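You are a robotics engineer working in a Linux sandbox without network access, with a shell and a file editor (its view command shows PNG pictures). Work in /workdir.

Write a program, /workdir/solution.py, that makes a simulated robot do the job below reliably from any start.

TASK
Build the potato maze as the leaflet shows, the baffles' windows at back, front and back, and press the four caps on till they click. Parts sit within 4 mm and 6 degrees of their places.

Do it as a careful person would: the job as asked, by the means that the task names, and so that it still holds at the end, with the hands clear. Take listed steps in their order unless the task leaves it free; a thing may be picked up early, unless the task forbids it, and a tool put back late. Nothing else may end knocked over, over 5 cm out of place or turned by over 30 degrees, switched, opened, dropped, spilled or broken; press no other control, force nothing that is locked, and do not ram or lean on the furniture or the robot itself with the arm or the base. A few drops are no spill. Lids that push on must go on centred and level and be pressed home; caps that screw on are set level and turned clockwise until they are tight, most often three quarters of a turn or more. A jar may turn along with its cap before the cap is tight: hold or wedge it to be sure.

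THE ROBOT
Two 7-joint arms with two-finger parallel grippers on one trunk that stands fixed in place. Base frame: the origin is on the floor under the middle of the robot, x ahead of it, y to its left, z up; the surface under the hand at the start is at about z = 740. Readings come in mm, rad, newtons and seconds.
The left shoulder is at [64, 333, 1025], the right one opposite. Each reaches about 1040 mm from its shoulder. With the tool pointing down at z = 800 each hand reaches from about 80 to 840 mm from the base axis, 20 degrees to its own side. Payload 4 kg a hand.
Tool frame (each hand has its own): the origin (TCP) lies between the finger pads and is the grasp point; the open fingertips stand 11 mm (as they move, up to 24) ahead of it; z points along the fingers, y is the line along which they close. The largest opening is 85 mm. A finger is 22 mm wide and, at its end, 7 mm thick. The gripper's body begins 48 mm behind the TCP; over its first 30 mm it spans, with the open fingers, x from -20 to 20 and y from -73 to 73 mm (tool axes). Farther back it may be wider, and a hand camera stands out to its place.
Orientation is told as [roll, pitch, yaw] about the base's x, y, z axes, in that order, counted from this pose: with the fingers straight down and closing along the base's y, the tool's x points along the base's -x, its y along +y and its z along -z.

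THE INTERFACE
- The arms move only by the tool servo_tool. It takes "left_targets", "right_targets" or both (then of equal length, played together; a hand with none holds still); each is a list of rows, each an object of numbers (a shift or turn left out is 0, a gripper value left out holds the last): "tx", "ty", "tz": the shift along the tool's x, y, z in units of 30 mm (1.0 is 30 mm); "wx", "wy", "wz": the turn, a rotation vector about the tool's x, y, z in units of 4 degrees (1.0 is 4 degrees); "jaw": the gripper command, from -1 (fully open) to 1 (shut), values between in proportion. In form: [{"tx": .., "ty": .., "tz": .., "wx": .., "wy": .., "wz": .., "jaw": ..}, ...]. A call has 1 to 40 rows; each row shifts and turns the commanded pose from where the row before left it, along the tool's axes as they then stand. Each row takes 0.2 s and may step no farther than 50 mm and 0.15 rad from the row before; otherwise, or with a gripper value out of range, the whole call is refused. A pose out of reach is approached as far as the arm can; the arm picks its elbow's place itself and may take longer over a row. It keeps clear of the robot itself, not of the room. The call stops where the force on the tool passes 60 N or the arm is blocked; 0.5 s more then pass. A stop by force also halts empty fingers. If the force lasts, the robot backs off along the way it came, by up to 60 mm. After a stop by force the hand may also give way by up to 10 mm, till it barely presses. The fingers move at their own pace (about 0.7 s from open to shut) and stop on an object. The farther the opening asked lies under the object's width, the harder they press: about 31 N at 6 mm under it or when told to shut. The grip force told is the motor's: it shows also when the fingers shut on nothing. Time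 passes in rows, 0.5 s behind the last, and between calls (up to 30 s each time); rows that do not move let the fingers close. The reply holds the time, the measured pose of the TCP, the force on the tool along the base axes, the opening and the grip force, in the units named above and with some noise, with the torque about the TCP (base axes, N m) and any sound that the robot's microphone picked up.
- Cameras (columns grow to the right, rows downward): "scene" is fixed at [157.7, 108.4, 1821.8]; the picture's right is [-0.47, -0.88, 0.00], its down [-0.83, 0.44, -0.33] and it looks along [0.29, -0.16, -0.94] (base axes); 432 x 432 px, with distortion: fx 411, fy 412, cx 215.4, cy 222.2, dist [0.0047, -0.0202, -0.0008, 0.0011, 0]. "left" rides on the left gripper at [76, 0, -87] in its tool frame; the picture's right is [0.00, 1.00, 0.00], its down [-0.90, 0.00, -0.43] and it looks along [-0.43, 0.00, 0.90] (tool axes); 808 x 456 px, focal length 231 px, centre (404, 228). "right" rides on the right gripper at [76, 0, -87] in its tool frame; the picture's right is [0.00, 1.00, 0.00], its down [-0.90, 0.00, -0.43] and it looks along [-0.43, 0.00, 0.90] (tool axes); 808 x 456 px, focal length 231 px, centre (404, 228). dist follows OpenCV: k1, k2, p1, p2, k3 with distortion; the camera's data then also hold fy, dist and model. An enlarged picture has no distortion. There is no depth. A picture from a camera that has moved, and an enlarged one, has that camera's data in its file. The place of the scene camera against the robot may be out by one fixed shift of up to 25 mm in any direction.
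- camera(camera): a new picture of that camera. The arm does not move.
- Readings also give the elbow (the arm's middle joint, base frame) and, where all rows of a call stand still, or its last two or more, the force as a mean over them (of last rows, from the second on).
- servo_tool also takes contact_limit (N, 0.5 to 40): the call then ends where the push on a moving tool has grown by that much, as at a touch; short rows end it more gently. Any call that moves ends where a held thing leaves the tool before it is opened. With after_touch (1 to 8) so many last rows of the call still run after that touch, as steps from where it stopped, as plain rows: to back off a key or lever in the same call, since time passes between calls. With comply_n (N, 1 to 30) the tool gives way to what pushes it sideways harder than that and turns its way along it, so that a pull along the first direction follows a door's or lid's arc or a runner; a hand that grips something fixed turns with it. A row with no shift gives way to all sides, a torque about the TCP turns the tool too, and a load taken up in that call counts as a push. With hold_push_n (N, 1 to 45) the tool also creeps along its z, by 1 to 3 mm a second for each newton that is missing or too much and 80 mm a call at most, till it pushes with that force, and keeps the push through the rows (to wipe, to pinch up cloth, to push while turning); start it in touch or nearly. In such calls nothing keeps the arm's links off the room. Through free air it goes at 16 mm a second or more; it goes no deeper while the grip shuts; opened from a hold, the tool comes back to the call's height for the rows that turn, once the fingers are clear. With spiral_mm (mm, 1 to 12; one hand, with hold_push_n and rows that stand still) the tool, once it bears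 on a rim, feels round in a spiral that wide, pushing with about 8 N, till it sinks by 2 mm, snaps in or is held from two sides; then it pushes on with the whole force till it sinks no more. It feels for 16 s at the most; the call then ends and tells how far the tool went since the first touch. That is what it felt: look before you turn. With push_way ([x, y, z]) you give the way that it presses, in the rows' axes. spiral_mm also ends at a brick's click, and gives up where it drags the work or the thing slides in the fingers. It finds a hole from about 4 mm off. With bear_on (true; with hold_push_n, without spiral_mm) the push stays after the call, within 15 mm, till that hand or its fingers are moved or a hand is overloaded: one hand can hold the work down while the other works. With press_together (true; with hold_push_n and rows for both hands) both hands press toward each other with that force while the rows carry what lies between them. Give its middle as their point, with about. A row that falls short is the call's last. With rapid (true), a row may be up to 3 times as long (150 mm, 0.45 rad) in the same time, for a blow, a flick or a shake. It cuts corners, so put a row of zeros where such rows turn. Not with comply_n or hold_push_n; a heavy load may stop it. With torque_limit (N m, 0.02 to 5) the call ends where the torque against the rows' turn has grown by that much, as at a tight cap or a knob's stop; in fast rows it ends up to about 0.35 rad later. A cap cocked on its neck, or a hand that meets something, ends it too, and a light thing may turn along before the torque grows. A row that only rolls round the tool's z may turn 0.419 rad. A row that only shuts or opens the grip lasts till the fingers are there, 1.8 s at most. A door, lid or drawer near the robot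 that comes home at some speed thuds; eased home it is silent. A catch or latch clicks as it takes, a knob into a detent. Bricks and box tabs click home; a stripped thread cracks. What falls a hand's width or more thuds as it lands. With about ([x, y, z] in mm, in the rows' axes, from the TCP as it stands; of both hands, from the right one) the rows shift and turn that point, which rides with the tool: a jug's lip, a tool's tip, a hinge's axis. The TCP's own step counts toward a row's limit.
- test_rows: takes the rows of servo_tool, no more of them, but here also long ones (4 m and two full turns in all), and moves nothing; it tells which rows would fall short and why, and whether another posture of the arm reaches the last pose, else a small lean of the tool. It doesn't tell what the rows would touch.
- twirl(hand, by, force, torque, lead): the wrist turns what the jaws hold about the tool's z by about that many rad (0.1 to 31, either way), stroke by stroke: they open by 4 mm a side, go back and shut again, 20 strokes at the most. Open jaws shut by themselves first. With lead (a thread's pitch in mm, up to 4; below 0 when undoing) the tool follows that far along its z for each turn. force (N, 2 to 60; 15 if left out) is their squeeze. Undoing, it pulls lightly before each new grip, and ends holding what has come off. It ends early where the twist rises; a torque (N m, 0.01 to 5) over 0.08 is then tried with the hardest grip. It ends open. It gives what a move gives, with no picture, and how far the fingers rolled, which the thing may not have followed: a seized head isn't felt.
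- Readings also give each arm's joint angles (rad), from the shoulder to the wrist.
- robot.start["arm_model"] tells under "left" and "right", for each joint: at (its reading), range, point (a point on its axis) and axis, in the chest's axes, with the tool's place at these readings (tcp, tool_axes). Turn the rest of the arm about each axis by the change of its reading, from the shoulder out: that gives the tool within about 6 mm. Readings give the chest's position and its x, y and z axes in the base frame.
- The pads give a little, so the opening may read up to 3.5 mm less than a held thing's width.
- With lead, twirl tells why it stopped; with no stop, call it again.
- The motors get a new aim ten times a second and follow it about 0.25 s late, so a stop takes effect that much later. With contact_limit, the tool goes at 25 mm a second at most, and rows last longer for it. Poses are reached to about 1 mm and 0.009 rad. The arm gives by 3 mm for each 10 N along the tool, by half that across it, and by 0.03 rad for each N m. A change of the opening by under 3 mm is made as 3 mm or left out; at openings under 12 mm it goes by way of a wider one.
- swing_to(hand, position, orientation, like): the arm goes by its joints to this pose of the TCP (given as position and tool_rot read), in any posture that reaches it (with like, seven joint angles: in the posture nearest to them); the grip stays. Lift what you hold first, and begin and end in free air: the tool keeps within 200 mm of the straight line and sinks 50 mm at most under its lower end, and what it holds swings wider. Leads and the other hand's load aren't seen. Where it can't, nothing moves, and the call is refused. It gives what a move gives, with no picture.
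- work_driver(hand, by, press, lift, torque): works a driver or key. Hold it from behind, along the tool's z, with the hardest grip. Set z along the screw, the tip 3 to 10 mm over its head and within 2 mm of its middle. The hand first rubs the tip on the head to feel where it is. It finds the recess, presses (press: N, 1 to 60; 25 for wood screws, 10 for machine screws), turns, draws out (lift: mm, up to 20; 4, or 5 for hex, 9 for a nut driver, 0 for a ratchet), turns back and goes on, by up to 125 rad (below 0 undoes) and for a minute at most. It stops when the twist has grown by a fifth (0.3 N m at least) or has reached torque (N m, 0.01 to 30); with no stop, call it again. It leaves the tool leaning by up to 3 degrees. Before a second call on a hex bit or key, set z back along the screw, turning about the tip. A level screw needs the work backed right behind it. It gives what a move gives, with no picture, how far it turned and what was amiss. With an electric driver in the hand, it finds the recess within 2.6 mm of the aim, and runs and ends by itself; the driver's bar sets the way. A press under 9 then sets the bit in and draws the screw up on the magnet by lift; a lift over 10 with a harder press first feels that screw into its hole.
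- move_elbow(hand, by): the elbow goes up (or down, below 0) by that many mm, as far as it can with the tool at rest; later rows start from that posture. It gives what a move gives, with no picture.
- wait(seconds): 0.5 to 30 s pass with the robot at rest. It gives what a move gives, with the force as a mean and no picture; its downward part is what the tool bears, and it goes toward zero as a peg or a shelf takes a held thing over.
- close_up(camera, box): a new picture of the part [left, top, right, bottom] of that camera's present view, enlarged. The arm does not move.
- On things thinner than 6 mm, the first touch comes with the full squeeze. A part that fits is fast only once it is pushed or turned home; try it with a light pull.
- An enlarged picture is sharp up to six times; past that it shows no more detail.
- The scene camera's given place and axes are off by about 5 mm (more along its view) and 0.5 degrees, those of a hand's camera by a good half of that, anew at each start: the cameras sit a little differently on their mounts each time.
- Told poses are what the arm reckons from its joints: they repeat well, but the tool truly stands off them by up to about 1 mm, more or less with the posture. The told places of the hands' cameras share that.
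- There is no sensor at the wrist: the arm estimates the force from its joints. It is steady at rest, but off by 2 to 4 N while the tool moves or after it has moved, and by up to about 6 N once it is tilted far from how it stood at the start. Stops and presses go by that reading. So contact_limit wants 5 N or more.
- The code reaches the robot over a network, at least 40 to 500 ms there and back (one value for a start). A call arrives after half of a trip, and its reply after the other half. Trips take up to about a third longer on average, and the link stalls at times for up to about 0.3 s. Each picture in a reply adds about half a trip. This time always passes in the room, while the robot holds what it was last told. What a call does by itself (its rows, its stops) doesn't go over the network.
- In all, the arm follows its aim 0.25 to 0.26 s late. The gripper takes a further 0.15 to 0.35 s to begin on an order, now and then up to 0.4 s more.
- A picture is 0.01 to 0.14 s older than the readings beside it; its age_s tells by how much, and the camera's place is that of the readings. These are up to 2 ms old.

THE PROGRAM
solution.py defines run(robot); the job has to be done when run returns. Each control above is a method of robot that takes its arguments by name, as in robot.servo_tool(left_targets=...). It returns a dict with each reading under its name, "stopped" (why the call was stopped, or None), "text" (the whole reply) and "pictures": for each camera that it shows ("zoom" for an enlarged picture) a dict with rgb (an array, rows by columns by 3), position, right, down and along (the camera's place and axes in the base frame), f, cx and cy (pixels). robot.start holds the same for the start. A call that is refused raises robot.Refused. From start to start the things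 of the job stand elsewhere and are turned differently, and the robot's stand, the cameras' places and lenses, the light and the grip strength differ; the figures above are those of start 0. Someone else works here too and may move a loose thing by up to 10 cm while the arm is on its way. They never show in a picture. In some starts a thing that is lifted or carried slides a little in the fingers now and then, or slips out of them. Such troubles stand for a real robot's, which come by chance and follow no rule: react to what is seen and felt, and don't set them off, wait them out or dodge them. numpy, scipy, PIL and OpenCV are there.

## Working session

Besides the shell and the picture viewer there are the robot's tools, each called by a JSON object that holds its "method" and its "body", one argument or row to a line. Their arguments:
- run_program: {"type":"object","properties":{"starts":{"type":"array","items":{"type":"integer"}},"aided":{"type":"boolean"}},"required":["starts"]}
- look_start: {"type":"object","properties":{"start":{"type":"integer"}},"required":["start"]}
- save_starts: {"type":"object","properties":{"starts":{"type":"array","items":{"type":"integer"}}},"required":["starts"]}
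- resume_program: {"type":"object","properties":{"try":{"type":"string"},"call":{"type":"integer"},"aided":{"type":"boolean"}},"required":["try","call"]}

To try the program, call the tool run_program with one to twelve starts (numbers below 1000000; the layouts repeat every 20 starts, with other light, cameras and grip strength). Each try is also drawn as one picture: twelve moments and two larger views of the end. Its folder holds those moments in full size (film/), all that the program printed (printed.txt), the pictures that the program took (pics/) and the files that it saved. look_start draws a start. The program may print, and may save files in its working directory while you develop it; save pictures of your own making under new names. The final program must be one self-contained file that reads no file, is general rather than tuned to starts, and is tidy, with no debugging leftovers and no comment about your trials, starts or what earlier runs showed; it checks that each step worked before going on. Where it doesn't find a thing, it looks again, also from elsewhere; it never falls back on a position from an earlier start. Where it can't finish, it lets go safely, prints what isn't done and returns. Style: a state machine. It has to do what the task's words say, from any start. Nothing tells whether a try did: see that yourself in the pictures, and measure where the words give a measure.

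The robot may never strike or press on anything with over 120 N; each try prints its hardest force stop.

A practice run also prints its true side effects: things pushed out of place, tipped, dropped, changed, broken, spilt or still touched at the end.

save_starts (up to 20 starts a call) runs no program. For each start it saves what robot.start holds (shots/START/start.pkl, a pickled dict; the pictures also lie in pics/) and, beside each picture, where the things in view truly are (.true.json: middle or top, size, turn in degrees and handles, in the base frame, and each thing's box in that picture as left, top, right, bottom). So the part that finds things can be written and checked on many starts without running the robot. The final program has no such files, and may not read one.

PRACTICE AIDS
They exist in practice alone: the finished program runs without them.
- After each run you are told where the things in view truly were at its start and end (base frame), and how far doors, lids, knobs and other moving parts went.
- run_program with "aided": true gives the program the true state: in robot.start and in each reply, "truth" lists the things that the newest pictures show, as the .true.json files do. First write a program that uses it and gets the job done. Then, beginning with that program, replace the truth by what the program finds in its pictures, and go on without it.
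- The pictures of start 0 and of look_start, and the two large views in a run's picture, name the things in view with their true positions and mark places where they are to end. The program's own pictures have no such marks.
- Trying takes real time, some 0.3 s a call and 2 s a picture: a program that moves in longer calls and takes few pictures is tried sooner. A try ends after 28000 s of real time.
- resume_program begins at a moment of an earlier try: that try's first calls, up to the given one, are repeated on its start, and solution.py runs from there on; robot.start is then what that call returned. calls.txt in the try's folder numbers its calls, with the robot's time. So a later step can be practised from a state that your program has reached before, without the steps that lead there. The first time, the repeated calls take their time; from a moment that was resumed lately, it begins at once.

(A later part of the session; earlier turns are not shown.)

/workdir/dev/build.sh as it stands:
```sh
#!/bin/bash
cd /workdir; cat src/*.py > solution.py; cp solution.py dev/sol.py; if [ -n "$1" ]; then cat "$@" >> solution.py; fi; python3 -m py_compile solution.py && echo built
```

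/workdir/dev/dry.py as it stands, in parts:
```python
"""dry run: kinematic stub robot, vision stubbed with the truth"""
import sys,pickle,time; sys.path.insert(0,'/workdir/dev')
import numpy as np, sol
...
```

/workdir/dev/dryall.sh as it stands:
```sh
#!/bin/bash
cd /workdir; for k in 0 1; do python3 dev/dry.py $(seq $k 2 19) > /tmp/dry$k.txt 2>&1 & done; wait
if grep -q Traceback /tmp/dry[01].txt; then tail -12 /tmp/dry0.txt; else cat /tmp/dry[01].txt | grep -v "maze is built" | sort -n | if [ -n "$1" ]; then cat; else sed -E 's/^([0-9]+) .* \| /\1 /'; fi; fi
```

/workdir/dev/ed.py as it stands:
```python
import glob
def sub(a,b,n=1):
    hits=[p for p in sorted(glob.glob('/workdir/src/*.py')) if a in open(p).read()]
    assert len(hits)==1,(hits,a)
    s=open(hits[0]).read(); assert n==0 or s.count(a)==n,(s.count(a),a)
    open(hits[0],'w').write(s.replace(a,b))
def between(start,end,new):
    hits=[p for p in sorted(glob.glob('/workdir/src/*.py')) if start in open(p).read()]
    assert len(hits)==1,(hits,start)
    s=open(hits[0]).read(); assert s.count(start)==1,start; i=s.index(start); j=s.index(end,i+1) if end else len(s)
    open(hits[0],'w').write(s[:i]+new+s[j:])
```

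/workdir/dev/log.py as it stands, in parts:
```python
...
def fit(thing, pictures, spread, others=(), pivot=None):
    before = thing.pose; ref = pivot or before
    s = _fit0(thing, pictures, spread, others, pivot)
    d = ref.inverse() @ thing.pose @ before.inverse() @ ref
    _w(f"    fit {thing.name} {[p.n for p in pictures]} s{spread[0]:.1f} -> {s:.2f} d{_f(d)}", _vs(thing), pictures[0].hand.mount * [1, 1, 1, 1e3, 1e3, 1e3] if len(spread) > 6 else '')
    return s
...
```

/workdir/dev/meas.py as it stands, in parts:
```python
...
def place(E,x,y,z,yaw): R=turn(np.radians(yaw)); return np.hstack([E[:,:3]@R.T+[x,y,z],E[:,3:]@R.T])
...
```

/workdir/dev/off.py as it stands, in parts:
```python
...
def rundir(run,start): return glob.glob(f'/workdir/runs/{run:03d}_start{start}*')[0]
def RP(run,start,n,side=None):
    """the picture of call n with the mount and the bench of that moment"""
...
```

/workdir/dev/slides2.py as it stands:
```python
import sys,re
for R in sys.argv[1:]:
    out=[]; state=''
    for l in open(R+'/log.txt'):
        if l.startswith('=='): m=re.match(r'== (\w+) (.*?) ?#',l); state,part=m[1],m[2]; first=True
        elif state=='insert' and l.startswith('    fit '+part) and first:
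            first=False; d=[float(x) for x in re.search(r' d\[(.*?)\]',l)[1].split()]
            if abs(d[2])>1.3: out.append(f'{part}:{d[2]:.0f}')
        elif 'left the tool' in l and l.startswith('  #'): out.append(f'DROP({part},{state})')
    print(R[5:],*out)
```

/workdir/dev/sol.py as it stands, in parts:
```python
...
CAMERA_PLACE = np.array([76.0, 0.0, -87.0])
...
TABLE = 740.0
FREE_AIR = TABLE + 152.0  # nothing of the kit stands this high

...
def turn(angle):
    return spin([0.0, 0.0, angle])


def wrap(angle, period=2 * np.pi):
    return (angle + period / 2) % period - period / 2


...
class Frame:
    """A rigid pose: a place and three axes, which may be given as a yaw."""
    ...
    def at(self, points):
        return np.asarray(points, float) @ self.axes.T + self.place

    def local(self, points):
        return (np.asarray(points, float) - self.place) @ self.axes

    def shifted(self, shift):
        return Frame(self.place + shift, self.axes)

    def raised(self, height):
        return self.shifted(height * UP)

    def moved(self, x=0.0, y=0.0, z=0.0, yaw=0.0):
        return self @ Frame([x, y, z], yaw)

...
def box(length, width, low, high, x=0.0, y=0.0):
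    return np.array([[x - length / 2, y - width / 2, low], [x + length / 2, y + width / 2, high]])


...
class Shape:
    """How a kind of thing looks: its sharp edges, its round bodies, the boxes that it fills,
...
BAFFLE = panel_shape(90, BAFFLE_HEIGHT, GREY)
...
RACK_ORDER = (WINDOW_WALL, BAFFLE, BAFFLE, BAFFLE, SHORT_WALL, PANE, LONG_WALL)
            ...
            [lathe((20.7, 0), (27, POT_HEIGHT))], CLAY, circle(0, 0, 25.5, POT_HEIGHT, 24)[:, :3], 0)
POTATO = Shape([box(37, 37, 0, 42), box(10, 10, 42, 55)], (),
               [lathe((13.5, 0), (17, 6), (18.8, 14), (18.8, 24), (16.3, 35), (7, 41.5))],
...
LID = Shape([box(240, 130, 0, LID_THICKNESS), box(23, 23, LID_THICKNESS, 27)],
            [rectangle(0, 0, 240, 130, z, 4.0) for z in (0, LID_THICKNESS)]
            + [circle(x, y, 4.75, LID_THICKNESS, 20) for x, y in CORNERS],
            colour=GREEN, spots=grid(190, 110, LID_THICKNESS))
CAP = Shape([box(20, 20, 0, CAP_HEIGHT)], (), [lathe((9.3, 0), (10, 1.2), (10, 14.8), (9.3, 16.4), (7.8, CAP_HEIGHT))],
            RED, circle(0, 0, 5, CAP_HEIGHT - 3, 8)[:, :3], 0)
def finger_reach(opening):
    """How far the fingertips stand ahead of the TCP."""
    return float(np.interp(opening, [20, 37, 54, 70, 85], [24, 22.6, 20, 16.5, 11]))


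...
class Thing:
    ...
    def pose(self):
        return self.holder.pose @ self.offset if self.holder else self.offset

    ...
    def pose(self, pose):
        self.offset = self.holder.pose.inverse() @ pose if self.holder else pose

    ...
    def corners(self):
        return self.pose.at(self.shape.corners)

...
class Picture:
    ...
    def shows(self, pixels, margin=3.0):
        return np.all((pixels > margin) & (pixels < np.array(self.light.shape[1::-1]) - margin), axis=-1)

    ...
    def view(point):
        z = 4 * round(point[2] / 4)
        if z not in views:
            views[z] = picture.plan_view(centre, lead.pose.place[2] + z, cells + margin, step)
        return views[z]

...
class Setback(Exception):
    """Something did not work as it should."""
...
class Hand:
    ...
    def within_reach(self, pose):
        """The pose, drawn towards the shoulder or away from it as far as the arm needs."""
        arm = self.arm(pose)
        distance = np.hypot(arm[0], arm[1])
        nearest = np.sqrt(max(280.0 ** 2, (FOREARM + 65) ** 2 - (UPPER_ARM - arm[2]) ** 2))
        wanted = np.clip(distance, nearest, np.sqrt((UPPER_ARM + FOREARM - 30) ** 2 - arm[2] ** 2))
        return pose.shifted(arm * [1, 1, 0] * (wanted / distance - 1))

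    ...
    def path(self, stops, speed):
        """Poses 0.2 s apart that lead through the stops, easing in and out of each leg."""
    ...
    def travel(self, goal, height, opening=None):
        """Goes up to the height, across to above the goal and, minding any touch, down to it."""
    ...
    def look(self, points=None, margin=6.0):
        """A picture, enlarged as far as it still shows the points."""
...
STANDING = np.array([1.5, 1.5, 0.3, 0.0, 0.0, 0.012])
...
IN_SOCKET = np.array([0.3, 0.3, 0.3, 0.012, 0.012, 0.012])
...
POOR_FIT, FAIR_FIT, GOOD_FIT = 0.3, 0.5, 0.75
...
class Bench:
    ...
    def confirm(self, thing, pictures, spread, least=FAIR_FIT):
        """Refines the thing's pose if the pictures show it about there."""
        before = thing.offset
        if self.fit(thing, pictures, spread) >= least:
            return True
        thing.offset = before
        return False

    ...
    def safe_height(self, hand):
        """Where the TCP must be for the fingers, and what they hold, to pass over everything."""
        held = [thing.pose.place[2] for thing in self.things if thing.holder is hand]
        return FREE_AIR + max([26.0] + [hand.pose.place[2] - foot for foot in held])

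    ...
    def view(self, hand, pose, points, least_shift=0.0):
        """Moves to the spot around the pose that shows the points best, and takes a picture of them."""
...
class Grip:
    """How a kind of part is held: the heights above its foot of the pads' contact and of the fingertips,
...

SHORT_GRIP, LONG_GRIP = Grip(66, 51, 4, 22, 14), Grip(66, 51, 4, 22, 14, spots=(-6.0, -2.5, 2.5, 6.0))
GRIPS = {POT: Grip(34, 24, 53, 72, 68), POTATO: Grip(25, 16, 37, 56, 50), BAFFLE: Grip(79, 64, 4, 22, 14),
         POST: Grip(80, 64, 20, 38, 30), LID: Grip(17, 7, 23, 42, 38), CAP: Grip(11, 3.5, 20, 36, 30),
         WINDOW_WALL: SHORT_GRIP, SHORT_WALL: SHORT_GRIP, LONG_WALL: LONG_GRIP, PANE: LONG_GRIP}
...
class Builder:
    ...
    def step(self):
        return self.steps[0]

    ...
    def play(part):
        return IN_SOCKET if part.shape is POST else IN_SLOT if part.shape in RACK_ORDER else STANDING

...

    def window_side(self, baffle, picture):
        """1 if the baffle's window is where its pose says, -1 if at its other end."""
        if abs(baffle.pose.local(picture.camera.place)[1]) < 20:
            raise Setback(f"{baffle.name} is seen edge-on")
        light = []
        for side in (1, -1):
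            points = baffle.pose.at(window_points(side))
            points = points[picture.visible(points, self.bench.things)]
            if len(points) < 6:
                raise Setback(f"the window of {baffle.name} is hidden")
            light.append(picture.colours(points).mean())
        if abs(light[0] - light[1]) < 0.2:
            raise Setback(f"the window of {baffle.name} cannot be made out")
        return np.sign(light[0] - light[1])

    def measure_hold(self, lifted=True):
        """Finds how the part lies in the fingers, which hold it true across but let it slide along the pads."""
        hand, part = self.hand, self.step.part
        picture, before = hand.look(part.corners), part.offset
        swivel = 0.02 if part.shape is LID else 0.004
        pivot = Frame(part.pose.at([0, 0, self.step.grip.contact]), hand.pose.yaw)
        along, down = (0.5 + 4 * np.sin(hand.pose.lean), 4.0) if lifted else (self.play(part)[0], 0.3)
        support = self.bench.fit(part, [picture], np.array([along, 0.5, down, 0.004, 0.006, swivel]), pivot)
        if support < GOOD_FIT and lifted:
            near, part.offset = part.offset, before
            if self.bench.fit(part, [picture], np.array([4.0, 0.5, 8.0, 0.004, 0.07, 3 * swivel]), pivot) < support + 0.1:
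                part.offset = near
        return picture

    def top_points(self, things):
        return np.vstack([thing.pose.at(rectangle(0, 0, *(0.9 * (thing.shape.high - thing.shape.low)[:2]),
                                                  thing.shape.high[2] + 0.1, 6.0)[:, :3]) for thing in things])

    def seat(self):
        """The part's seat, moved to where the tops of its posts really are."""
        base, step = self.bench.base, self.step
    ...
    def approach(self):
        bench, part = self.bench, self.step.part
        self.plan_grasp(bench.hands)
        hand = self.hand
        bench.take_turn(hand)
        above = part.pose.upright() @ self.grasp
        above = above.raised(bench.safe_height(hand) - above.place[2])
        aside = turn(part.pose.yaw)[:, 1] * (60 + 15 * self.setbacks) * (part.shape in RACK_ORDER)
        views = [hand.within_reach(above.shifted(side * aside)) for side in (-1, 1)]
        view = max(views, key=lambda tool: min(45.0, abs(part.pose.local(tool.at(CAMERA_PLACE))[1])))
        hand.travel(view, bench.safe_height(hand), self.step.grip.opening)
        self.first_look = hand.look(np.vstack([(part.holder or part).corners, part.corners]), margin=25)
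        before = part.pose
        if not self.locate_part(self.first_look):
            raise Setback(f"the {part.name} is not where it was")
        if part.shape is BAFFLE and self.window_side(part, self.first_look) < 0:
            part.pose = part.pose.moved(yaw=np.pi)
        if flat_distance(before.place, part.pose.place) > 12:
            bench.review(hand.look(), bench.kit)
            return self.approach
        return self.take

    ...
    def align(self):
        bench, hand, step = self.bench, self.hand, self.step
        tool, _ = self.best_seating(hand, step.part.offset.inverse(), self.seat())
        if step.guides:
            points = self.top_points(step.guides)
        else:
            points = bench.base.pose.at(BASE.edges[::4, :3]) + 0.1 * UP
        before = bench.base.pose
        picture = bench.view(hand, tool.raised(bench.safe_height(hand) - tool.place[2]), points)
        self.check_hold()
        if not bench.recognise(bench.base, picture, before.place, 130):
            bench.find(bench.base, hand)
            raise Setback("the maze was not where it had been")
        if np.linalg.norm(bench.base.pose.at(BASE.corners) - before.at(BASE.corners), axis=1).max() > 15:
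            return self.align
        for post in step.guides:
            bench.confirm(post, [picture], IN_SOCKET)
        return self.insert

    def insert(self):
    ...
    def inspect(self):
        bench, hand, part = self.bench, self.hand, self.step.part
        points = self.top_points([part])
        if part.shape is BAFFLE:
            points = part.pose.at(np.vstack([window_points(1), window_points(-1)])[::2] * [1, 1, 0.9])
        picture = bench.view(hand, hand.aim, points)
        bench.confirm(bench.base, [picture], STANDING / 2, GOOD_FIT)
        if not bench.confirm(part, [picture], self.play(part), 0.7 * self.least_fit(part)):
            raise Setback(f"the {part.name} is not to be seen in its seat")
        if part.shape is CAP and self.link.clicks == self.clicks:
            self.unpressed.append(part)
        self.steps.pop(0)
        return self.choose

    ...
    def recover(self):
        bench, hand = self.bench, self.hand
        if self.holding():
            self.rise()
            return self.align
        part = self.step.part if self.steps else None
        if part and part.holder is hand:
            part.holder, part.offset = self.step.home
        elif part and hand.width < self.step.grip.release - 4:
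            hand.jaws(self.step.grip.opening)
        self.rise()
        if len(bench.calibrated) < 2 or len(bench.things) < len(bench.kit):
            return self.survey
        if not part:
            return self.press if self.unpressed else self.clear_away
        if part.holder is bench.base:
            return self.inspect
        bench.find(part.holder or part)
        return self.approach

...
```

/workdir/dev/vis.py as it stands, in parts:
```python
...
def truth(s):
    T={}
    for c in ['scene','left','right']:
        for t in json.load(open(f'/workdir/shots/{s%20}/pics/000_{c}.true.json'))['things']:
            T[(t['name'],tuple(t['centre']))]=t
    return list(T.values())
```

```bash
cd /workdir && cat dev/slides.py | head -30; python3 dev/slides.py runs/015_* runs/017_* 2>&1 | cut -c1-260; python3 dev/slides2.py runs/015_* runs/017_*
```

```text
"""truth of the held part in the tool's frame, picture by picture; prints changes"""
import sys,json,numpy as np
TN={'pot':'clay pot','potato':'seed potato','lid':'maze lid','cap':'post cap','post':'corner post','baffle':'black baffle'}
for R in sys.argv[1:]:
    T={n:t for n,t in map(json.loads,open(R+'/truth.jsonl'))}; last={}
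    for d in map(json.loads,open(R+'/pics.jsonl')):
        for name,holder,off in d['things']:
            if holder==d['side'] and d['n'] in T:
                p,A=map(np.array,d['tool']); c=[t for t in T[d['n']] if t['name']==TN.get(name.split()[0],name)]
                if not c: continue
                t=min(c,key=lambda t:np.linalg.norm(p-t['centre'])); yaw=np.arctan2(A[1,0],A[0,0])
                v=np.array(t['centre'])-p; v=np.array([v[0]*np.cos(yaw)+v[1]*np.sin(yaw),-v[0]*np.sin(yaw)+v[1]*np.cos(yaw),v[2],t['tilt'],(t['yaw']-np.degrees(yaw))%90])
                if np.linalg.norm(v[:3])>150: continue
                if name in last and d['n']-last[name][0]<12:
                    e=v-last[name][1]; e[4]=(e[4]+45)%90-45
                    if abs(e[2])>1.6 or np.hypot(*e[:2])>2.6 or abs(e[3])>1 or abs(e[4])>1.6: print(R[5:],name,last[name][0],'->',d['n'],'dx dy dz dtilt dyaw',np.round(e,1))
                last[name]=d['n'],v
015_start20 pot 28 -> 31 dx dy dz dtilt dyaw [0.5 0.4 0.  0.  5.2]
015_start21 window wall 225 -> 228 dx dy dz dtilt dyaw [-1.  -0.1  2.   0.   0.1]
015_start21 window wall 228 -> 231 dx dy dz dtilt dyaw [ 0.8 -0.2 -1.6  0.   0. ]
015_start21 cap 4 430 -> 433 dx dy dz dtilt dyaw [-34.9   1.7   8.    0.    0.2]
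015_start22 post 1 137 -> 140 dx dy dz dtilt dyaw [-0.9  0.7 -1.9  0.   0.4]
015_start22 window wall 222 -> 225 dx dy dz dtilt dyaw [ 0.6 -0.7 -7.1  0.  -0.5]
015_start22 long wall 266 -> 269 dx dy dz dtilt dyaw [-0.7 -0.2 -4.   0.   0.1]
015_start22 long wall 269 -> 276 dx dy dz dtilt dyaw [ 0.5 -0.  -6.6  1.  -0.1]
015_start22 cap 4 435 -> 438 dx dy dz dtilt dyaw [-35.2   0.    9.7   0.    0. ]
015_start24 cap 1 335 -> 338 dx dy dz dtilt dyaw [0.5 0.1 3.5 0.  3. ]
015_start24 cap 4 403 -> 406 dx dy dz dtilt dyaw [-35.6   1.    8.9   0.    0. ]
015_start26 cap 3 395 -> 398 dx dy dz dtilt dyaw [-34.1   0.1   8.8   0.    0. ]
015_start28 baffle 3 116 -> 119 dx dy dz dtilt dyaw [ -1.2   0.5 -13.    0.   -0.3]
015_start28 clear pane 300 -> 303 dx dy dz dtilt dyaw [-0.1 -0.3 -4.8  0.  -0.2]
015_start28 clear pane 356 -> 363 dx dy dz dtilt dyaw [-0.4 -0.2 -3.2  0.   0. ]
017_start41 clear pane 292 -> 295 dx dy dz dtilt dyaw [ 0.6 -0.6 -3.1  1.   0.4]
017_start41 cap 4 414 -> 417 dx dy dz dtilt dyaw [-35.    0.3   8.7   0.    0. ]
017_start44 potato 53 -> 56 dx dy dz dtilt dyaw [-1.4 -1.8 -0.9  2.  -4.1]
017_start44 baffle 1 75 -> 78 dx dy dz dtilt dyaw [-1.2  1.2 -3.8  0.   0.3]
017_start44 post 4 225 -> 228 dx dy dz dtilt dyaw [-0.3 -0.6 -2.1  0.  -0.1]
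017_start44 short wall 267 -> 270 dx dy dz dtilt dyaw [-0.7 -0.4 -5.2  0.   0.5]
017_start44 cap 4 421 -> 424 dx dy dz dtilt dyaw [-33.4   0.3   9.5   0.   -0.4]
017_start45 baffle 1 70 -> 73 dx dy dz dtilt dyaw [ 0.6 -0.3 -1.8  0.  -0. ]
017_start45 post 4 197 -> 200 dx dy dz dtilt dyaw [  0.3   0.6 -18.6   1.    0.3]
017_start45 window wall 220 -> 223 dx dy dz dtilt dyaw [-0.2  0.8 -2.9  0.  -0. ]
017_start45 cap 2 351 -> 354 dx dy dz dtilt dyaw [ 0.7 -0.2 -0.8  0.  -4.2]
017_start45 cap 3 375 -> 378 dx dy dz dtilt dyaw [-32.5   0.3   9.2   0.    0.3]
017_start47 baffle 2 95 -> 98 dx dy dz dtilt dyaw [ 0.1  0.9 -7.3  0.  -0.4]
017_start47 short wall 241 -> 244 dx dy dz dtilt dyaw [ 0.3 -0.6 -5.3  0.  -0.3]
017_start47 clear pane 295 -> 298 dx dy dz dtilt dyaw [  1.2  -0.1 -16.8   0.   -0.6]
017_start47 cap 1 338 -> 341 dx dy dz dtilt dyaw [-0.8  0.1  0.4  0.  -1.8]
017_start47 cap 4 410 -> 413 dx dy dz dtilt dyaw [-34.9   1.    8.4   0.    0. ]
017_start49 cap 4 405 -> 408 dx dy dz dtilt dyaw [-17.5   6.1   9.1   0.   -0.5]
017_start51 cap 4 409 -> 412 dx dy dz dtilt dyaw [-36.    1.1   8.4   0.    0.4]
017_start53 cap 3 404 -> 407 dx dy dz dtilt dyaw [-34.8   0.6   9.6   0.   -0.1]
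017_start54 cap 3 383 -> 386 dx dy dz dtilt dyaw [-34.    0.1   9.1   0.   -0.1]
017_start56 pot 29 -> 32 dx dy dz dtilt dyaw [-0.6  0.5  1.6  0.  -0. ]
017_start56 cap 4 401 -> 404 dx dy dz dtilt dyaw [-36.   -0.    8.7   0.   -0.1]
017_start57 cap 3 401 -> 404 dx dy dz dtilt dyaw [-34.3   0.4   8.2   0.    0. ]
017_start58 cap 3 370 -> 373 dx dy dz dtilt dyaw [ -8.3  -2.3   8.8   0.  -15.1]
015_start20 potato:3 long wall:-3 clear pane:-2
015_start21 potato:2 post 4:-2 clear pane:1
015_start22 potato:2 post 1:-3 window wall:-7 long wall:-2 long wall:-7
015_start23 DROP(baffle 2,align)
015_start24 potato:3 window wall:2 long wall:-2 clear pane:-3 cap 1:2 cap 3:2
015_start25
015_start26 post 4:-2
015_start28 baffle 3:-9 post 2:-2 post 4:-2
017_start41 baffle 3:-2 post 1:-2 post 4:-2 short wall:1 long wall:-3 clear pane:-4 cap 3:2
017_start44 potato:2 baffle 1:-3 post 4:-3 short wall:-5
017_start45 potato:2 baffle 1:-3 post 4:2 window wall:-4
017_start47 potato:3 baffle 2:-7 short wall:-3 DROP(long wall,take) clear pane:-8
017_start49 long wall:-4 clear pane:-5
017_start50 post 4:2
017_start51 window wall:-2 long wall:-3 clear pane:-2
017_start53 potato:2
017_start54 post 4:-1
017_start56 potato:2 post 3:1
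017_start57 post 2:-2
017_start58 clear pane:-1
```

```bash
cd /workdir && python3 - <<'EOF'
import sys; sys.path.insert(0,'/workdir/dev')
from ed import *
sub("Grip(66, 51, 4, 22, 14), Grip(66, 51, 4, 22, 14,","Grip(70, 55, 4, 22, 14), Grip(69, 54, 4, 22, 14,")
sub("BAFFLE: Grip(79, 64, 4, 22, 14)","BAFFLE: Grip(83, 68, 4, 22, 14)")
EOF
dev/build.sh dev/log.py; dev/dryall.sh; python3 dev/dry.py 10 19 18
```

```text
built
0 spare 30 short 307 bend 8 apart 386 twist 119 clear pos5.0 bat4.7 bas1.9 sht6.2 shs1.0 lot5.2 cat6.6 cas4.5
1 spare 29 short 322 bend 37 apart 402 twist 114 clear pos5.0 bat4.7 bas1.9 sht6.2 shs1.0 lot5.2 cas4.5
2 spare 30 short 295 bend -3 apart 414 twist 129 clear pos5.0 bat2.1 bas0.5 sht6.2 shs1.0 lot5.2 cat6.0 cas4.5
3 spare 47 short 358 bend 20 apart 422 twist 127 clear pos5.0 bat4.7 bas1.9 sht6.2 shs1.0 lot5.2 cat6.6 cas4.5
4 spare 30 short 289 bend 34 apart 384 twist 118 clear pos5.0 bat4.7 bas1.9 sht6.2 shs1.0 lot5.2 cat6.0 cas4.5
5 spare 65 short 290 bend 1 apart 413 twist 128 clear pos5.0 bat4.7 bas2.1 sht6.2 shs1.0 lot5.2 cat6.0 cas4.5
6 spare 84 short 320 bend -7 apart 422 twist 118 clear pos5.0 bat6.2 bas1.1 sht6.2 shs3.1 lot5.2 cat6.6 cas4.5
7 spare 30 short 299 bend 3 apart 421 twist 135 clear pos5.0 bat2.1 bas0.5 sht6.2 shs1.0 lot5.2 cat6.0 cas4.5
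8 spare 30 short 358 bend 20 apart 412 twist 123 clear pot6.5 pos5.0 bat2.1 bas0.5 sht6.2 shs1.0 lot5.2 cat6.0 cas4.5
9 spare 43 short 294 bend 2 apart 250 twist 140 clear pos5.0 bat4.7 bas1.9 sht6.2 shs1.0 lot5.2 cat6.6 cas4.5
10 spare 30 short 265 bend -10 apart 304 twist 136 clear pos5.0 bat4.7 bas2.1 wis5.9 sht6.2 shs1.0 lot5.2 cat6.0 cas4.5
11 spare 29 short 368 bend 27 apart 450 twist 135 clear pot6.3 pos5.0 bat4.7 bas1.9 sht6.2 shs1.0 lot5.2 cat6.6 cas4.5
12 spare 30 short 330 bend 30 apart 373 twist 135 clear pos5.0 bat2.1 bas0.5 sht6.2 shs1.0 lot5.2 cat6.0 cas4.5
13 spare 35 short 296 bend 9 apart 397 twist 118 clear pot6.2 pos5.0 bat4.7 bas1.9 sht6.2 shs1.0 lot5.2 cat6.0 cas4.5
14 spare 30 short 348 bend 46 apart 324 twist 118 clear pot6.8 pos5.0 bat4.7 bas1.9 sht6.2 shs1.0 lot5.2 cat6.6 cas4.5
15 spare 30 short 301 bend 19 apart 390 twist 118 clear pos5.0 bat4.7 bas1.9 sht6.2 shs1.0 lot5.2 cat6.0 cas4.5
16 spare 30 short 362 bend 40 apart 442 twist 132 clear pot6.9 pos5.0 bat4.7 bas1.9 sht6.2 shs1.0 lot5.2 cat6.0 cas4.5
17 spare 31 short 299 bend 34 apart 349 twist 124 clear pos5.0 bat2.1 bas0.5 sht6.2 shs1.0 lot5.2 cas4.5
18 spare 16 short 277 bend 4 apart 267 twist 127 clear pos5.0 bat2.1 bas0.5 sht6.2 shs1.0 lot5.2 cat6.0 cas4.5
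19 spare 28 short 336 bend 35 apart 473 twist 118 clear pot6.9 pos5.0 bat4.7 bas2.1 sht6.2 shs1.0 lot5.2 cat6.6 cas4.5
The potato maze is built.
10 poR0/22 poL0/41 baL12/60 baL0/50 baL0/47 poR0/69 poR0/-131 poR0/-125 poR0/73 wiL12/50 shL0/59 loL0/-33 clL0/-43 liR0/-29 caR0/24 caR0/-56 caR12/-86 caR12/64 | spare 30 short 265 bend -10 apart 304 twist 136 clear pos5.0 bat4.7 bas2.1 wis5.9 sht6.2 shs1.0 lot5.2 cat6.0 cas4.5
The potato maze is built.
19 poR0/38 poR0/38 baL12/-81 baL0/-73 baL0/-72 poR0/44 poR0/-65 poR0/-69 poR0/38 wiL0/-70 shL0/-76 loL0/21 clL0/11 liR0/33 caR0/59 caR0/-20 caR0/-54 caR0/83 | spare 28 short 336 bend 35 apart 473 twist 118 clear pot6.9 pos5.0 bat4.7 bas2.1 sht6.2 shs1.0 lot5.2 cat6.6 cas4.5
The potato maze is built.
18 poR0/11 poL0/36 baL22/22 baL0/10 baL0/4 poR0/23 poL0/-93 poL12/-101 poR0/33 wiL0/-2 shL0/26 loL0/-76 clL0/-79 liR0/-67 caR0/-7 caR0/-74 caL0/-62 caR12/85 | spare 16 short 277 bend 4 apart 267 twist 127 clear pos5.0 bat2.1 bas0.5 sht6.2 shs1.0 lot5.2 cat6.0 cas4.5
```

```bash
cd /workdir && python3 - <<'EOF'
import sys; sys.path.insert(0,'/workdir/dev')
from ed import *
sub("POTATO = Shape([box(37, 37, 0, 42), box(10, 10, 42, 55)], (),","POTATO = Shape([box(37, 37, 0, 35), box(24, 24, 35, 42), box(10, 10, 42, 55)], (),")
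EOF
dev/build.sh dev/log.py; python3 dev/dry.py 2 7 10
cat > dev/t7.py <<'EOF'
"""in-hand fits against the truth, with several starts"""
import sys; sys.path.insert(0,'/workdir/dev')
from off import *
import re
for run,start,n,name in ((17,45,203,'post 4'),(17,47,301,'clear pane'),(17,47,101,'baffle 2'),(15,28,122,'baffle 3'),(17,44,273,'short wall'),(17,41,298,'clear pane'),(17,45,200,'post 4'),(17,47,298,'clear pane'),(17,47,98,'baffle 2')):
    try: p,b=RP(run,start,n)
    except Exception as e: print(run,start,n,e); continue
    part=[t for t in b.kit if t.name==name][0]; hand=p.hand
    T={k:t for k,t in map(json.loads,open(rundir(run,start)+'/truth.jsonl'))}[n]
    c=lambda:part.pose.at((part.shape.low+part.shape.high)/2)
    t=min(T,key=lambda t:np.linalg.norm(c()-t['centre'])); print(run,start,n,name,'err',c()-t['centre'],'f',p.focal)
    o=part.offset; pose=part.pose
    for s in (0,6,12,18,24):
        part.pose=pose.raised(-s); pivot=Frame(part.pose.at([0,0,GRIPS[part.shape].contact]),hand.pose.yaw)
        r=b.fit(part,[p],np.array([0.5,0.5,2.5,0.004,0.006,0.004]),pivot); print('   ',s,round(r,2),c()-t['centre'])
EOF
python3 dev/t7.py
```

```text
built
The potato maze is built.
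2 poR0/-34 poR0/-34 baL0/93 baL0/-87 baL0/93 poR0/-84 poR0/115 poR0/119 poR0/7 wiL0/-88 shL0/-86 loL0/-3 clL0/8 liR0/17 caR0/-54 caR0/70 caR12/81 caR12/-44 | spare 30 short 295 bend -3 apart 414 twist 129 clear pos5.0 bat6.2 bas2.6 sht6.2 shs4.5 lot5.2 cat6.0 cas4.5
The potato maze is built.
7 poR0/-20 poR0/-20 baL0/-68 baL0/-70 baL0/-72 poR0/-71 poR0/127 poR0/133 poR0/-67 wiL0/-73 shL0/-64 loL0/15 clL0/26 liR0/31 caR0/-56 caR0/82 caR0/58 caR0/-22 | spare 30 short 299 bend 3 apart 421 twist 135 clear pos5.0 bat6.2 bas2.6 sht6.2 shs4.5 lot5.2 cat6.0 cas4.5
The potato maze is built.
10 poR0/22 poL0/41 baL0/53 baL0/50 baL0/47 poR0/69 poR0/-131 poR0/-125 poR0/73 wiL12/50 shL0/59 loL0/-33 clL0/-43 liR0/-29 caR0/24 caR0/-56 caR12/-86 caR12/64 | spare 30 short 265 bend -10 apart 304 twist 136 clear pos5.0 bat6.2 bas4.9 wis5.9 sht6.2 shs6.8 lot5.2 cat6.0 cas4.5
17 45 203 post 4 err [-0.66 -0.18 18.99] f 649.4
    0 0.53 [-1.29 -0.01 21.32]
    6 0.6 [-0.76  0.51  9.42]
    12 0.74 [-0.94  0.36  2.07]
    18 0.87 [-1.15  0.26  0.19]
    24 0.84 [-1.25  0.1  -1.57]
17 47 301 clear pane err [-0.73 -0.32 16.77] f 293.6
    0 0.72 [-0.9  -0.05 15.85]
    6 0.84 [-1.21  0.29  7.82]
    12 0.89 [-0.71  0.23  3.67]
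    18 0.91 [-1.2   0.29 -2.99]
    24 0.89 [-0.75  0.18 -7.23]
17 47 101 baffle 2 err [ 0.49 -0.22  7.  ] f 503.4
    0 0.97 [ 0.38 -0.48  0.36]
    6 0.97 [ 0.38 -0.47  0.32]
    12 0.96 [ 0.38 -0.47  0.31]
    18 0.91 [  0.44  -0.18 -10.43]
    24 0.91 [  0.52  -0.03 -14.45]
15 28 122 baffle 3 err [-0.22 -1.03 13.83] f 459.2
    0 0.75 [-0.54 -1.39 12.45]
    6 0.95 [-0.43 -0.85  1.11]
    12 0.94 [-0.42 -0.69  0.96]
    18 0.94 [-0.41 -0.53  0.81]
    24 0.91 [ -0.24  -1.03 -10.23]
17 44 273 short wall err [0.52 1.16 3.96] f 501.0
    0 0.94 [ 0.41  0.94 -0.95]
    6 0.94 [ 0.41  0.99 -1.01]
    12 0.95 [ 0.41  1.11 -4.68]
    18 0.92 [ 0.41  1.31 -8.01]
    24 0.89 [  0.42   1.27 -18.36]
17 41 298 298 is not in list
17 45 200 post 4 err [-0.24 -0.35 18.89] f 464.9
    0 0.64 [-0.3  -0.09 17.61]
    6 0.68 [-0.61 -0.46 15.05]
    12 0.71 [-0.18  0.27  3.8 ]
    18 0.73 [-0.5  -0.1   0.96]
    24 0.74 [-0.85 -0.47 -1.83]
17 47 298 clear pane err [-0.14 -0.28 16.26] f 325.7
    0 0.59 [-0.12 -0.29 16.41]
    6 0.77 [-0.51  0.02  8.12]
    12 0.86 [-0.35  0.04  2.76]
    18 0.85 [ 0.08 -0.09 -1.42]
    24 0.87 [ 0.51 -0.23 -5.68]
17 47 98 baffle 2 err [-0.1   0.5   6.89] f 637.6
    0 1.0 [-0.23 -0.02  1.5 ]
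    6 1.0 [-0.14  0.34 -0.18]
    12 1.0 [-0.05  0.71 -2.03]
    18 0.96 [ 0.1   1.23 -7.2 ]
    24 0.75 [ -0.02   0.47 -17.32]
```

```bash
cd /workdir && python3 - <<'EOF'
import sys; sys.path.insert(0,'/workdir/dev')
from ed import *
between("    def measure_hold(self","    def top_points",'''    def measure_hold(self, lifted=True):
        """Finds how the part lies in the fingers, which hold it true across but let it slide along the pads."""
        hand, part, grip = self.hand, self.step.part, self.step.grip
        picture, before, tries = hand.look(part.corners), part.pose, []
        swivel = 0.02 if part.shape is LID else 0.004
        pivot = Frame(before.at([0, 0, grip.contact]), hand.pose.yaw)
        along, down = (0.5 + 4 * np.sin(hand.pose.lean), 3.0) if lifted else (self.play(part)[0], 0.3)
        overlap = part.corners[:, 2].max() - hand.pose.at([0, 0, finger_reach(grip.width)])[2]
        for slide in np.arange(0, max(1, min(overlap - 10, 30) * lifted), 7):
            part.pose = before.raised(-slide)
            support = self.bench.fit(part, [picture], np.array([along, 0.5, down, 0.004, 0.006, swivel]), pivot)
            tries.append((support - 0.004 * abs(before.place[2] - part.pose.place[2]), part.pose))
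        if lifted and max(support for support, _ in tries) < GOOD_FIT:
            part.pose = before
            support = self.bench.fit(part, [picture], np.array([4.0, 0.5, 8.0, 0.004, 0.07, 3 * swivel]), pivot)
            tries.append((support - 0.1, part.pose))
        part.pose = max(tries, key=lambda each: each[0])[1]
        return picture

''')
sub("""            bench.confirm(post, [picture], IN_SOCKET)
        return self.insert""","""            bench.confirm(post, [picture], IN_SOCKET)
        self.measure_hold()
        return self.insert""")
sub("FREE_AIR = TABLE + 152.0  # nothing of the kit stands this high","FREE_AIR = TABLE + 162.0  # well above all of the kit")
sub("return FREE_AIR + max([26.0] + ","return FREE_AIR + max([16.0] + ")
EOF
dev/build.sh dev/log.py; dev/dryall.sh | cut -c1-70 | paste - -; python3 dev/dry.py 1 4 9 17 18 | grep -v built
```

```text
built
0 spare 30 short 307 bend 8 apart 388 twist 119 clear pos5.0 bat6.2 ba	1 spare 26 short 322 bend 37 apart 402 twist 114 clear pos5.0 bat6.2 b
2 spare 30 short 295 bend -3 apart 414 twist 129 clear pos5.0 bat6.2 b	3 spare 43 short 358 bend 20 apart 422 twist 127 clear pos5.0 bat6.2 b
4 spare 30 short 289 bend 34 apart 384 twist 118 clear pos5.0 bat6.2 b	5 spare 38 short 290 bend -4 apart 413 twist 135 clear pos5.0 bat6.2 b
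6 spare 75 short 320 bend -7 apart 435 twist 118 clear pos5.0 bat6.2 b	7 spare 26 short 299 bend 3 apart 421 twist 135 clear pos5.0 bat6.2 ba
8 spare 37 short 358 bend 20 apart 448 twist 118 clear pot6.5 pos5.0 b	9 spare 30 short 294 bend 6 apart 250 twist 123 clear pos5.0 bat6.2 ba
10 spare 30 short 265 bend -15 apart 304 twist 136 clear pos5.0 bat6.2	11 spare 26 short 368 bend 27 apart 463 twist 119 clear pot6.3 pos5.0 
12 spare 28 short 330 bend 37 apart 373 twist 135 clear pos5.0 bat6.2 	13 spare 31 short 296 bend 9 apart 397 twist 118 clear pot6.2 pos5.0 b
14 spare 27 short 348 bend 46 apart 324 twist 118 clear pot6.8 pos5.0 	15 spare 30 short 301 bend 19 apart 390 twist 118 clear pos5.0 bat6.2 
16 spare 28 short 362 bend 40 apart 442 twist 119 clear pot6.9 pos5.0 	17 spare 28 short 303 bend 34 apart 349 twist 117 clear pos5.0 bat6.2 
18 spare 35 short 277 bend 0 apart 219 twist 127 clear pos5.0 bat6.2 b	19 spare 24 short 336 bend 35 apart 473 twist 118 clear pot6.9 pos5.0 
1 poR12/-11 poR12/-11 baL0/24 baL0/27 baL0/31 poL22/-87 poR12/69 poR0/59 poR22/-53 wiL0/34 shL0/16 loL0/-66 clL0/-62 liR12/-40 caR22/-12 caR0/48 caR0/14 caR12/-33 | spare 26 short 322 bend 37 apart 402 twist 114 clear pos5.0 bat6.2 bas4.9 sht6.2 shs6.8 lot5.2 cas4.5
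4 poR0/-23 poR0/-23 baL0/-55 baL0/-58 baL0/-60 poR0/-45 poL12/27 poR12/-29 poR0/-37 wiL0/-62 shL0/-49 loL0/28 clL0/38 liR0/55 caR0/-45 caR22/31 caR12/53 caR0/-7 | spare 30 short 289 bend 34 apart 384 twist 118 clear pos5.0 bat6.2 bas4.0 sht6.2 shs5.6 lot5.2 cat6.0 cas4.5
9 poL0/-33 poL0/-33 baL0/32 baL0/37 baL0/41 poL0/-72 poR0/61 poR0/55 poR12/-54 wiL0/44 shL0/21 loL0/-59 clL0/-51 liR0/-40 caL0/-57 caR0/46 caR0/10 caL0/-21 | spare 30 short 294 bend 6 apart 250 twist 123 clear pos5.0 bat6.2 bas4.0 sht6.2 shs5.6 lot5.2 cat6.6 cas4.5
17 poL0/-37 poL0/-37 baL0/-18 baL0/-13 baL0/-9 poL0/-114 poR0/12 poR0/2 poR22/2 wiL0/-5 shL0/-26 loL0/76 clL0/73 liR0/6 caR22/46 caR0/27 caR0/-13 caR12/1 | spare 28 short 303 bend 34 apart 349 twist 117 clear pos5.0 bat6.2 bas4.9 sht6.2 shs6.8 lot5.2 cas4.5
18 poR0/11 poL0/36 baL0/15 baL0/10 baL0/4 poR0/23 poL0/-93 poL12/-101 poR0/33 wiL0/-2 shL0/26 loL0/-76 clL0/-79 liR0/-67 caR0/-7 caL12/-57 caL0/-62 caR12/85 | spare 35 short 277 bend 0 apart 219 twist 127 clear pos5.0 bat6.2 bas2.6 sht6.2 shs4.5 lot5.2 cat6.0 cas4.5
```

```bash
cd /workdir && python3 - <<'EOF'
import sys; sys.path.insert(0,'/workdir/dev')
from ed import *
between("        aside = turn(part.pose.yaw)[:, 1] * (60 + 15","        self.first_look =","""        hand.travel(self.beside(above), bench.safe_height(hand), self.step.grip.opening)
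""")
sub("""    def window_side(self, baffle, picture):""",'''    def beside(self, tool):
        """The tool's pose above the part, within reach and, for a panel, so far aside that a face shows."""
        part = self.step.part
        aside = turn(part.pose.yaw)[:, 1] * (60 + 15 * self.setbacks) * (part.shape in RACK_ORDER)
        views = [self.hand.within_reach(tool.shifted(side * aside)) for side in (-1, 1)]
        return max(views, key=lambda view: min(45.0, abs(part.pose.local(view.at(CAMERA_PLACE))[1])))

    def window_side(self, baffle, picture):''')
between("        points = self.top_points([part])\n        if part.shape is BAFFLE:","        bench.confirm(bench.base, [picture], STANDING / 2","""        if part.shape is BAFFLE:
            hand.travel(self.beside(hand.aim), bench.safe_height(hand))
            picture = hand.look(part.corners, margin=30)
        else:
            picture = bench.view(hand, hand.aim, self.top_points([part]))
""")
sub("""        if part.shape is CAP and self.link.clicks == self.clicks:""","""        if part.shape is BAFFLE and self.window_side(part, picture) < 0:
            part.pose = part.pose.moved(yaw=np.pi)
            raise Setback(f"the window of {part.name} is at the wrong end")
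        if part.shape is CAP and self.link.clicks == self.clicks:""")
sub("""        if part.holder is bench.base:
            return self.inspect""","""        if part.holder is bench.base and abs(wrap(part.offset.yaw - self.step.seat.yaw)) * (part.shape is BAFFLE) < 1:
            return self.inspect""")
EOF
dev/build.sh dev/log.py; python3 dev/dry.py 10 18 | cut -c1-250; grep -n "left the tool" -B7 runs/015_start23/log.txt | head -12 | cut -c1-200
```

```text
built
The potato maze is built.
10 poL0/41 poL0/41 baL0/53 baL0/50 baL0/47 poR0/69 poR0/-131 poR0/-125 poR0/73 wiL12/50 shL0/59 loL0/-33 clL0/-43 liR0/-29 caR0/24 caR0/-56 caR12/-86 caR12/64 | spare 30 short 265 bend -15 apart 304 twist 136 clear pos5.0 bat6.2 bas4.9 wis5.9 sht6.2 
The potato maze is built.
18 poR0/11 poL0/36 baL0/15 baL0/10 baL0/4 poR0/23 poL0/-93 poL12/-101 poR0/33 wiL0/-2 shL0/26 loL0/-76 clL0/-79 liR0/-67 caR0/-7 caL12/-57 caL0/-62 caR12/85 | spare 35 short 277 bend 0 apart 219 twist 127 clear pos5.0 bat6.2 bas2.6 sht6.2 shs4.5 lot5
229-    fit baffle 2 [138] s0.7 -> 0.61 d[-0.41  0.15  0.08][-0.02  0.    0.18] TRUTH d[0.4 0.1 0.1] dyaw -0.3 tilt 2 
230-    fit baffle 2 [135, 138] s0.7 -> 0.64 d[ 0.01  0.15 -0.06][ 0.16  0.   -0.05] TRUTH d[0.4 0.1 0.1] dyaw -0.3 tilt 2 
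231-  #139 t241 l 2r {'contact_limit': 9} p[503.5 359.8 843.1] F[1.  0.5 0.2] w21.8 q[ 0.18  0.58  0.38  1.82 -0.29  0.79  1.85] ey293  
232-  #140 t242 l 1r  p[503.5 359.7 843. ] F[1.  0.5 0.2] w4.1 q[ 0.18  0.58  0.38  1.82 -0.29  0.79  1.85] ey293  
233-    fit baffle 2 [141] s1.5 -> 0.93 d[ 0.01 -0.1  -0.07][-0.01 -0.07 -0.01] TRUTH d[-0.5 -0.6  0.1] dyaw -0.2 tilt 0 
234-  #142 t245 l 12r  p[503.3 359.3 988. ] F[ 1.   0.  -1.1] w4.1 q[ 0.24  0.39  0.44  1.6  -0.18  1.2   1.75] ey298  
235-== align baffle 2 #142 t245 real244
236:  #143 t249 l 17r  p[436.4  16.5 987. ] F[-0.3  1.2 -1.4] w0.0 q[ 1.15  0.54  0.75  1.44 -0.37  1.3  -0.64] ey131 stopped in row 16 (left hand): the held thing left the tool; ['heard: thud']
237:!! SETBACK the left hand did not get where it should: stopped in row 16 (left hand): the held thing left the tool; the commanded pose is now the measured one
```

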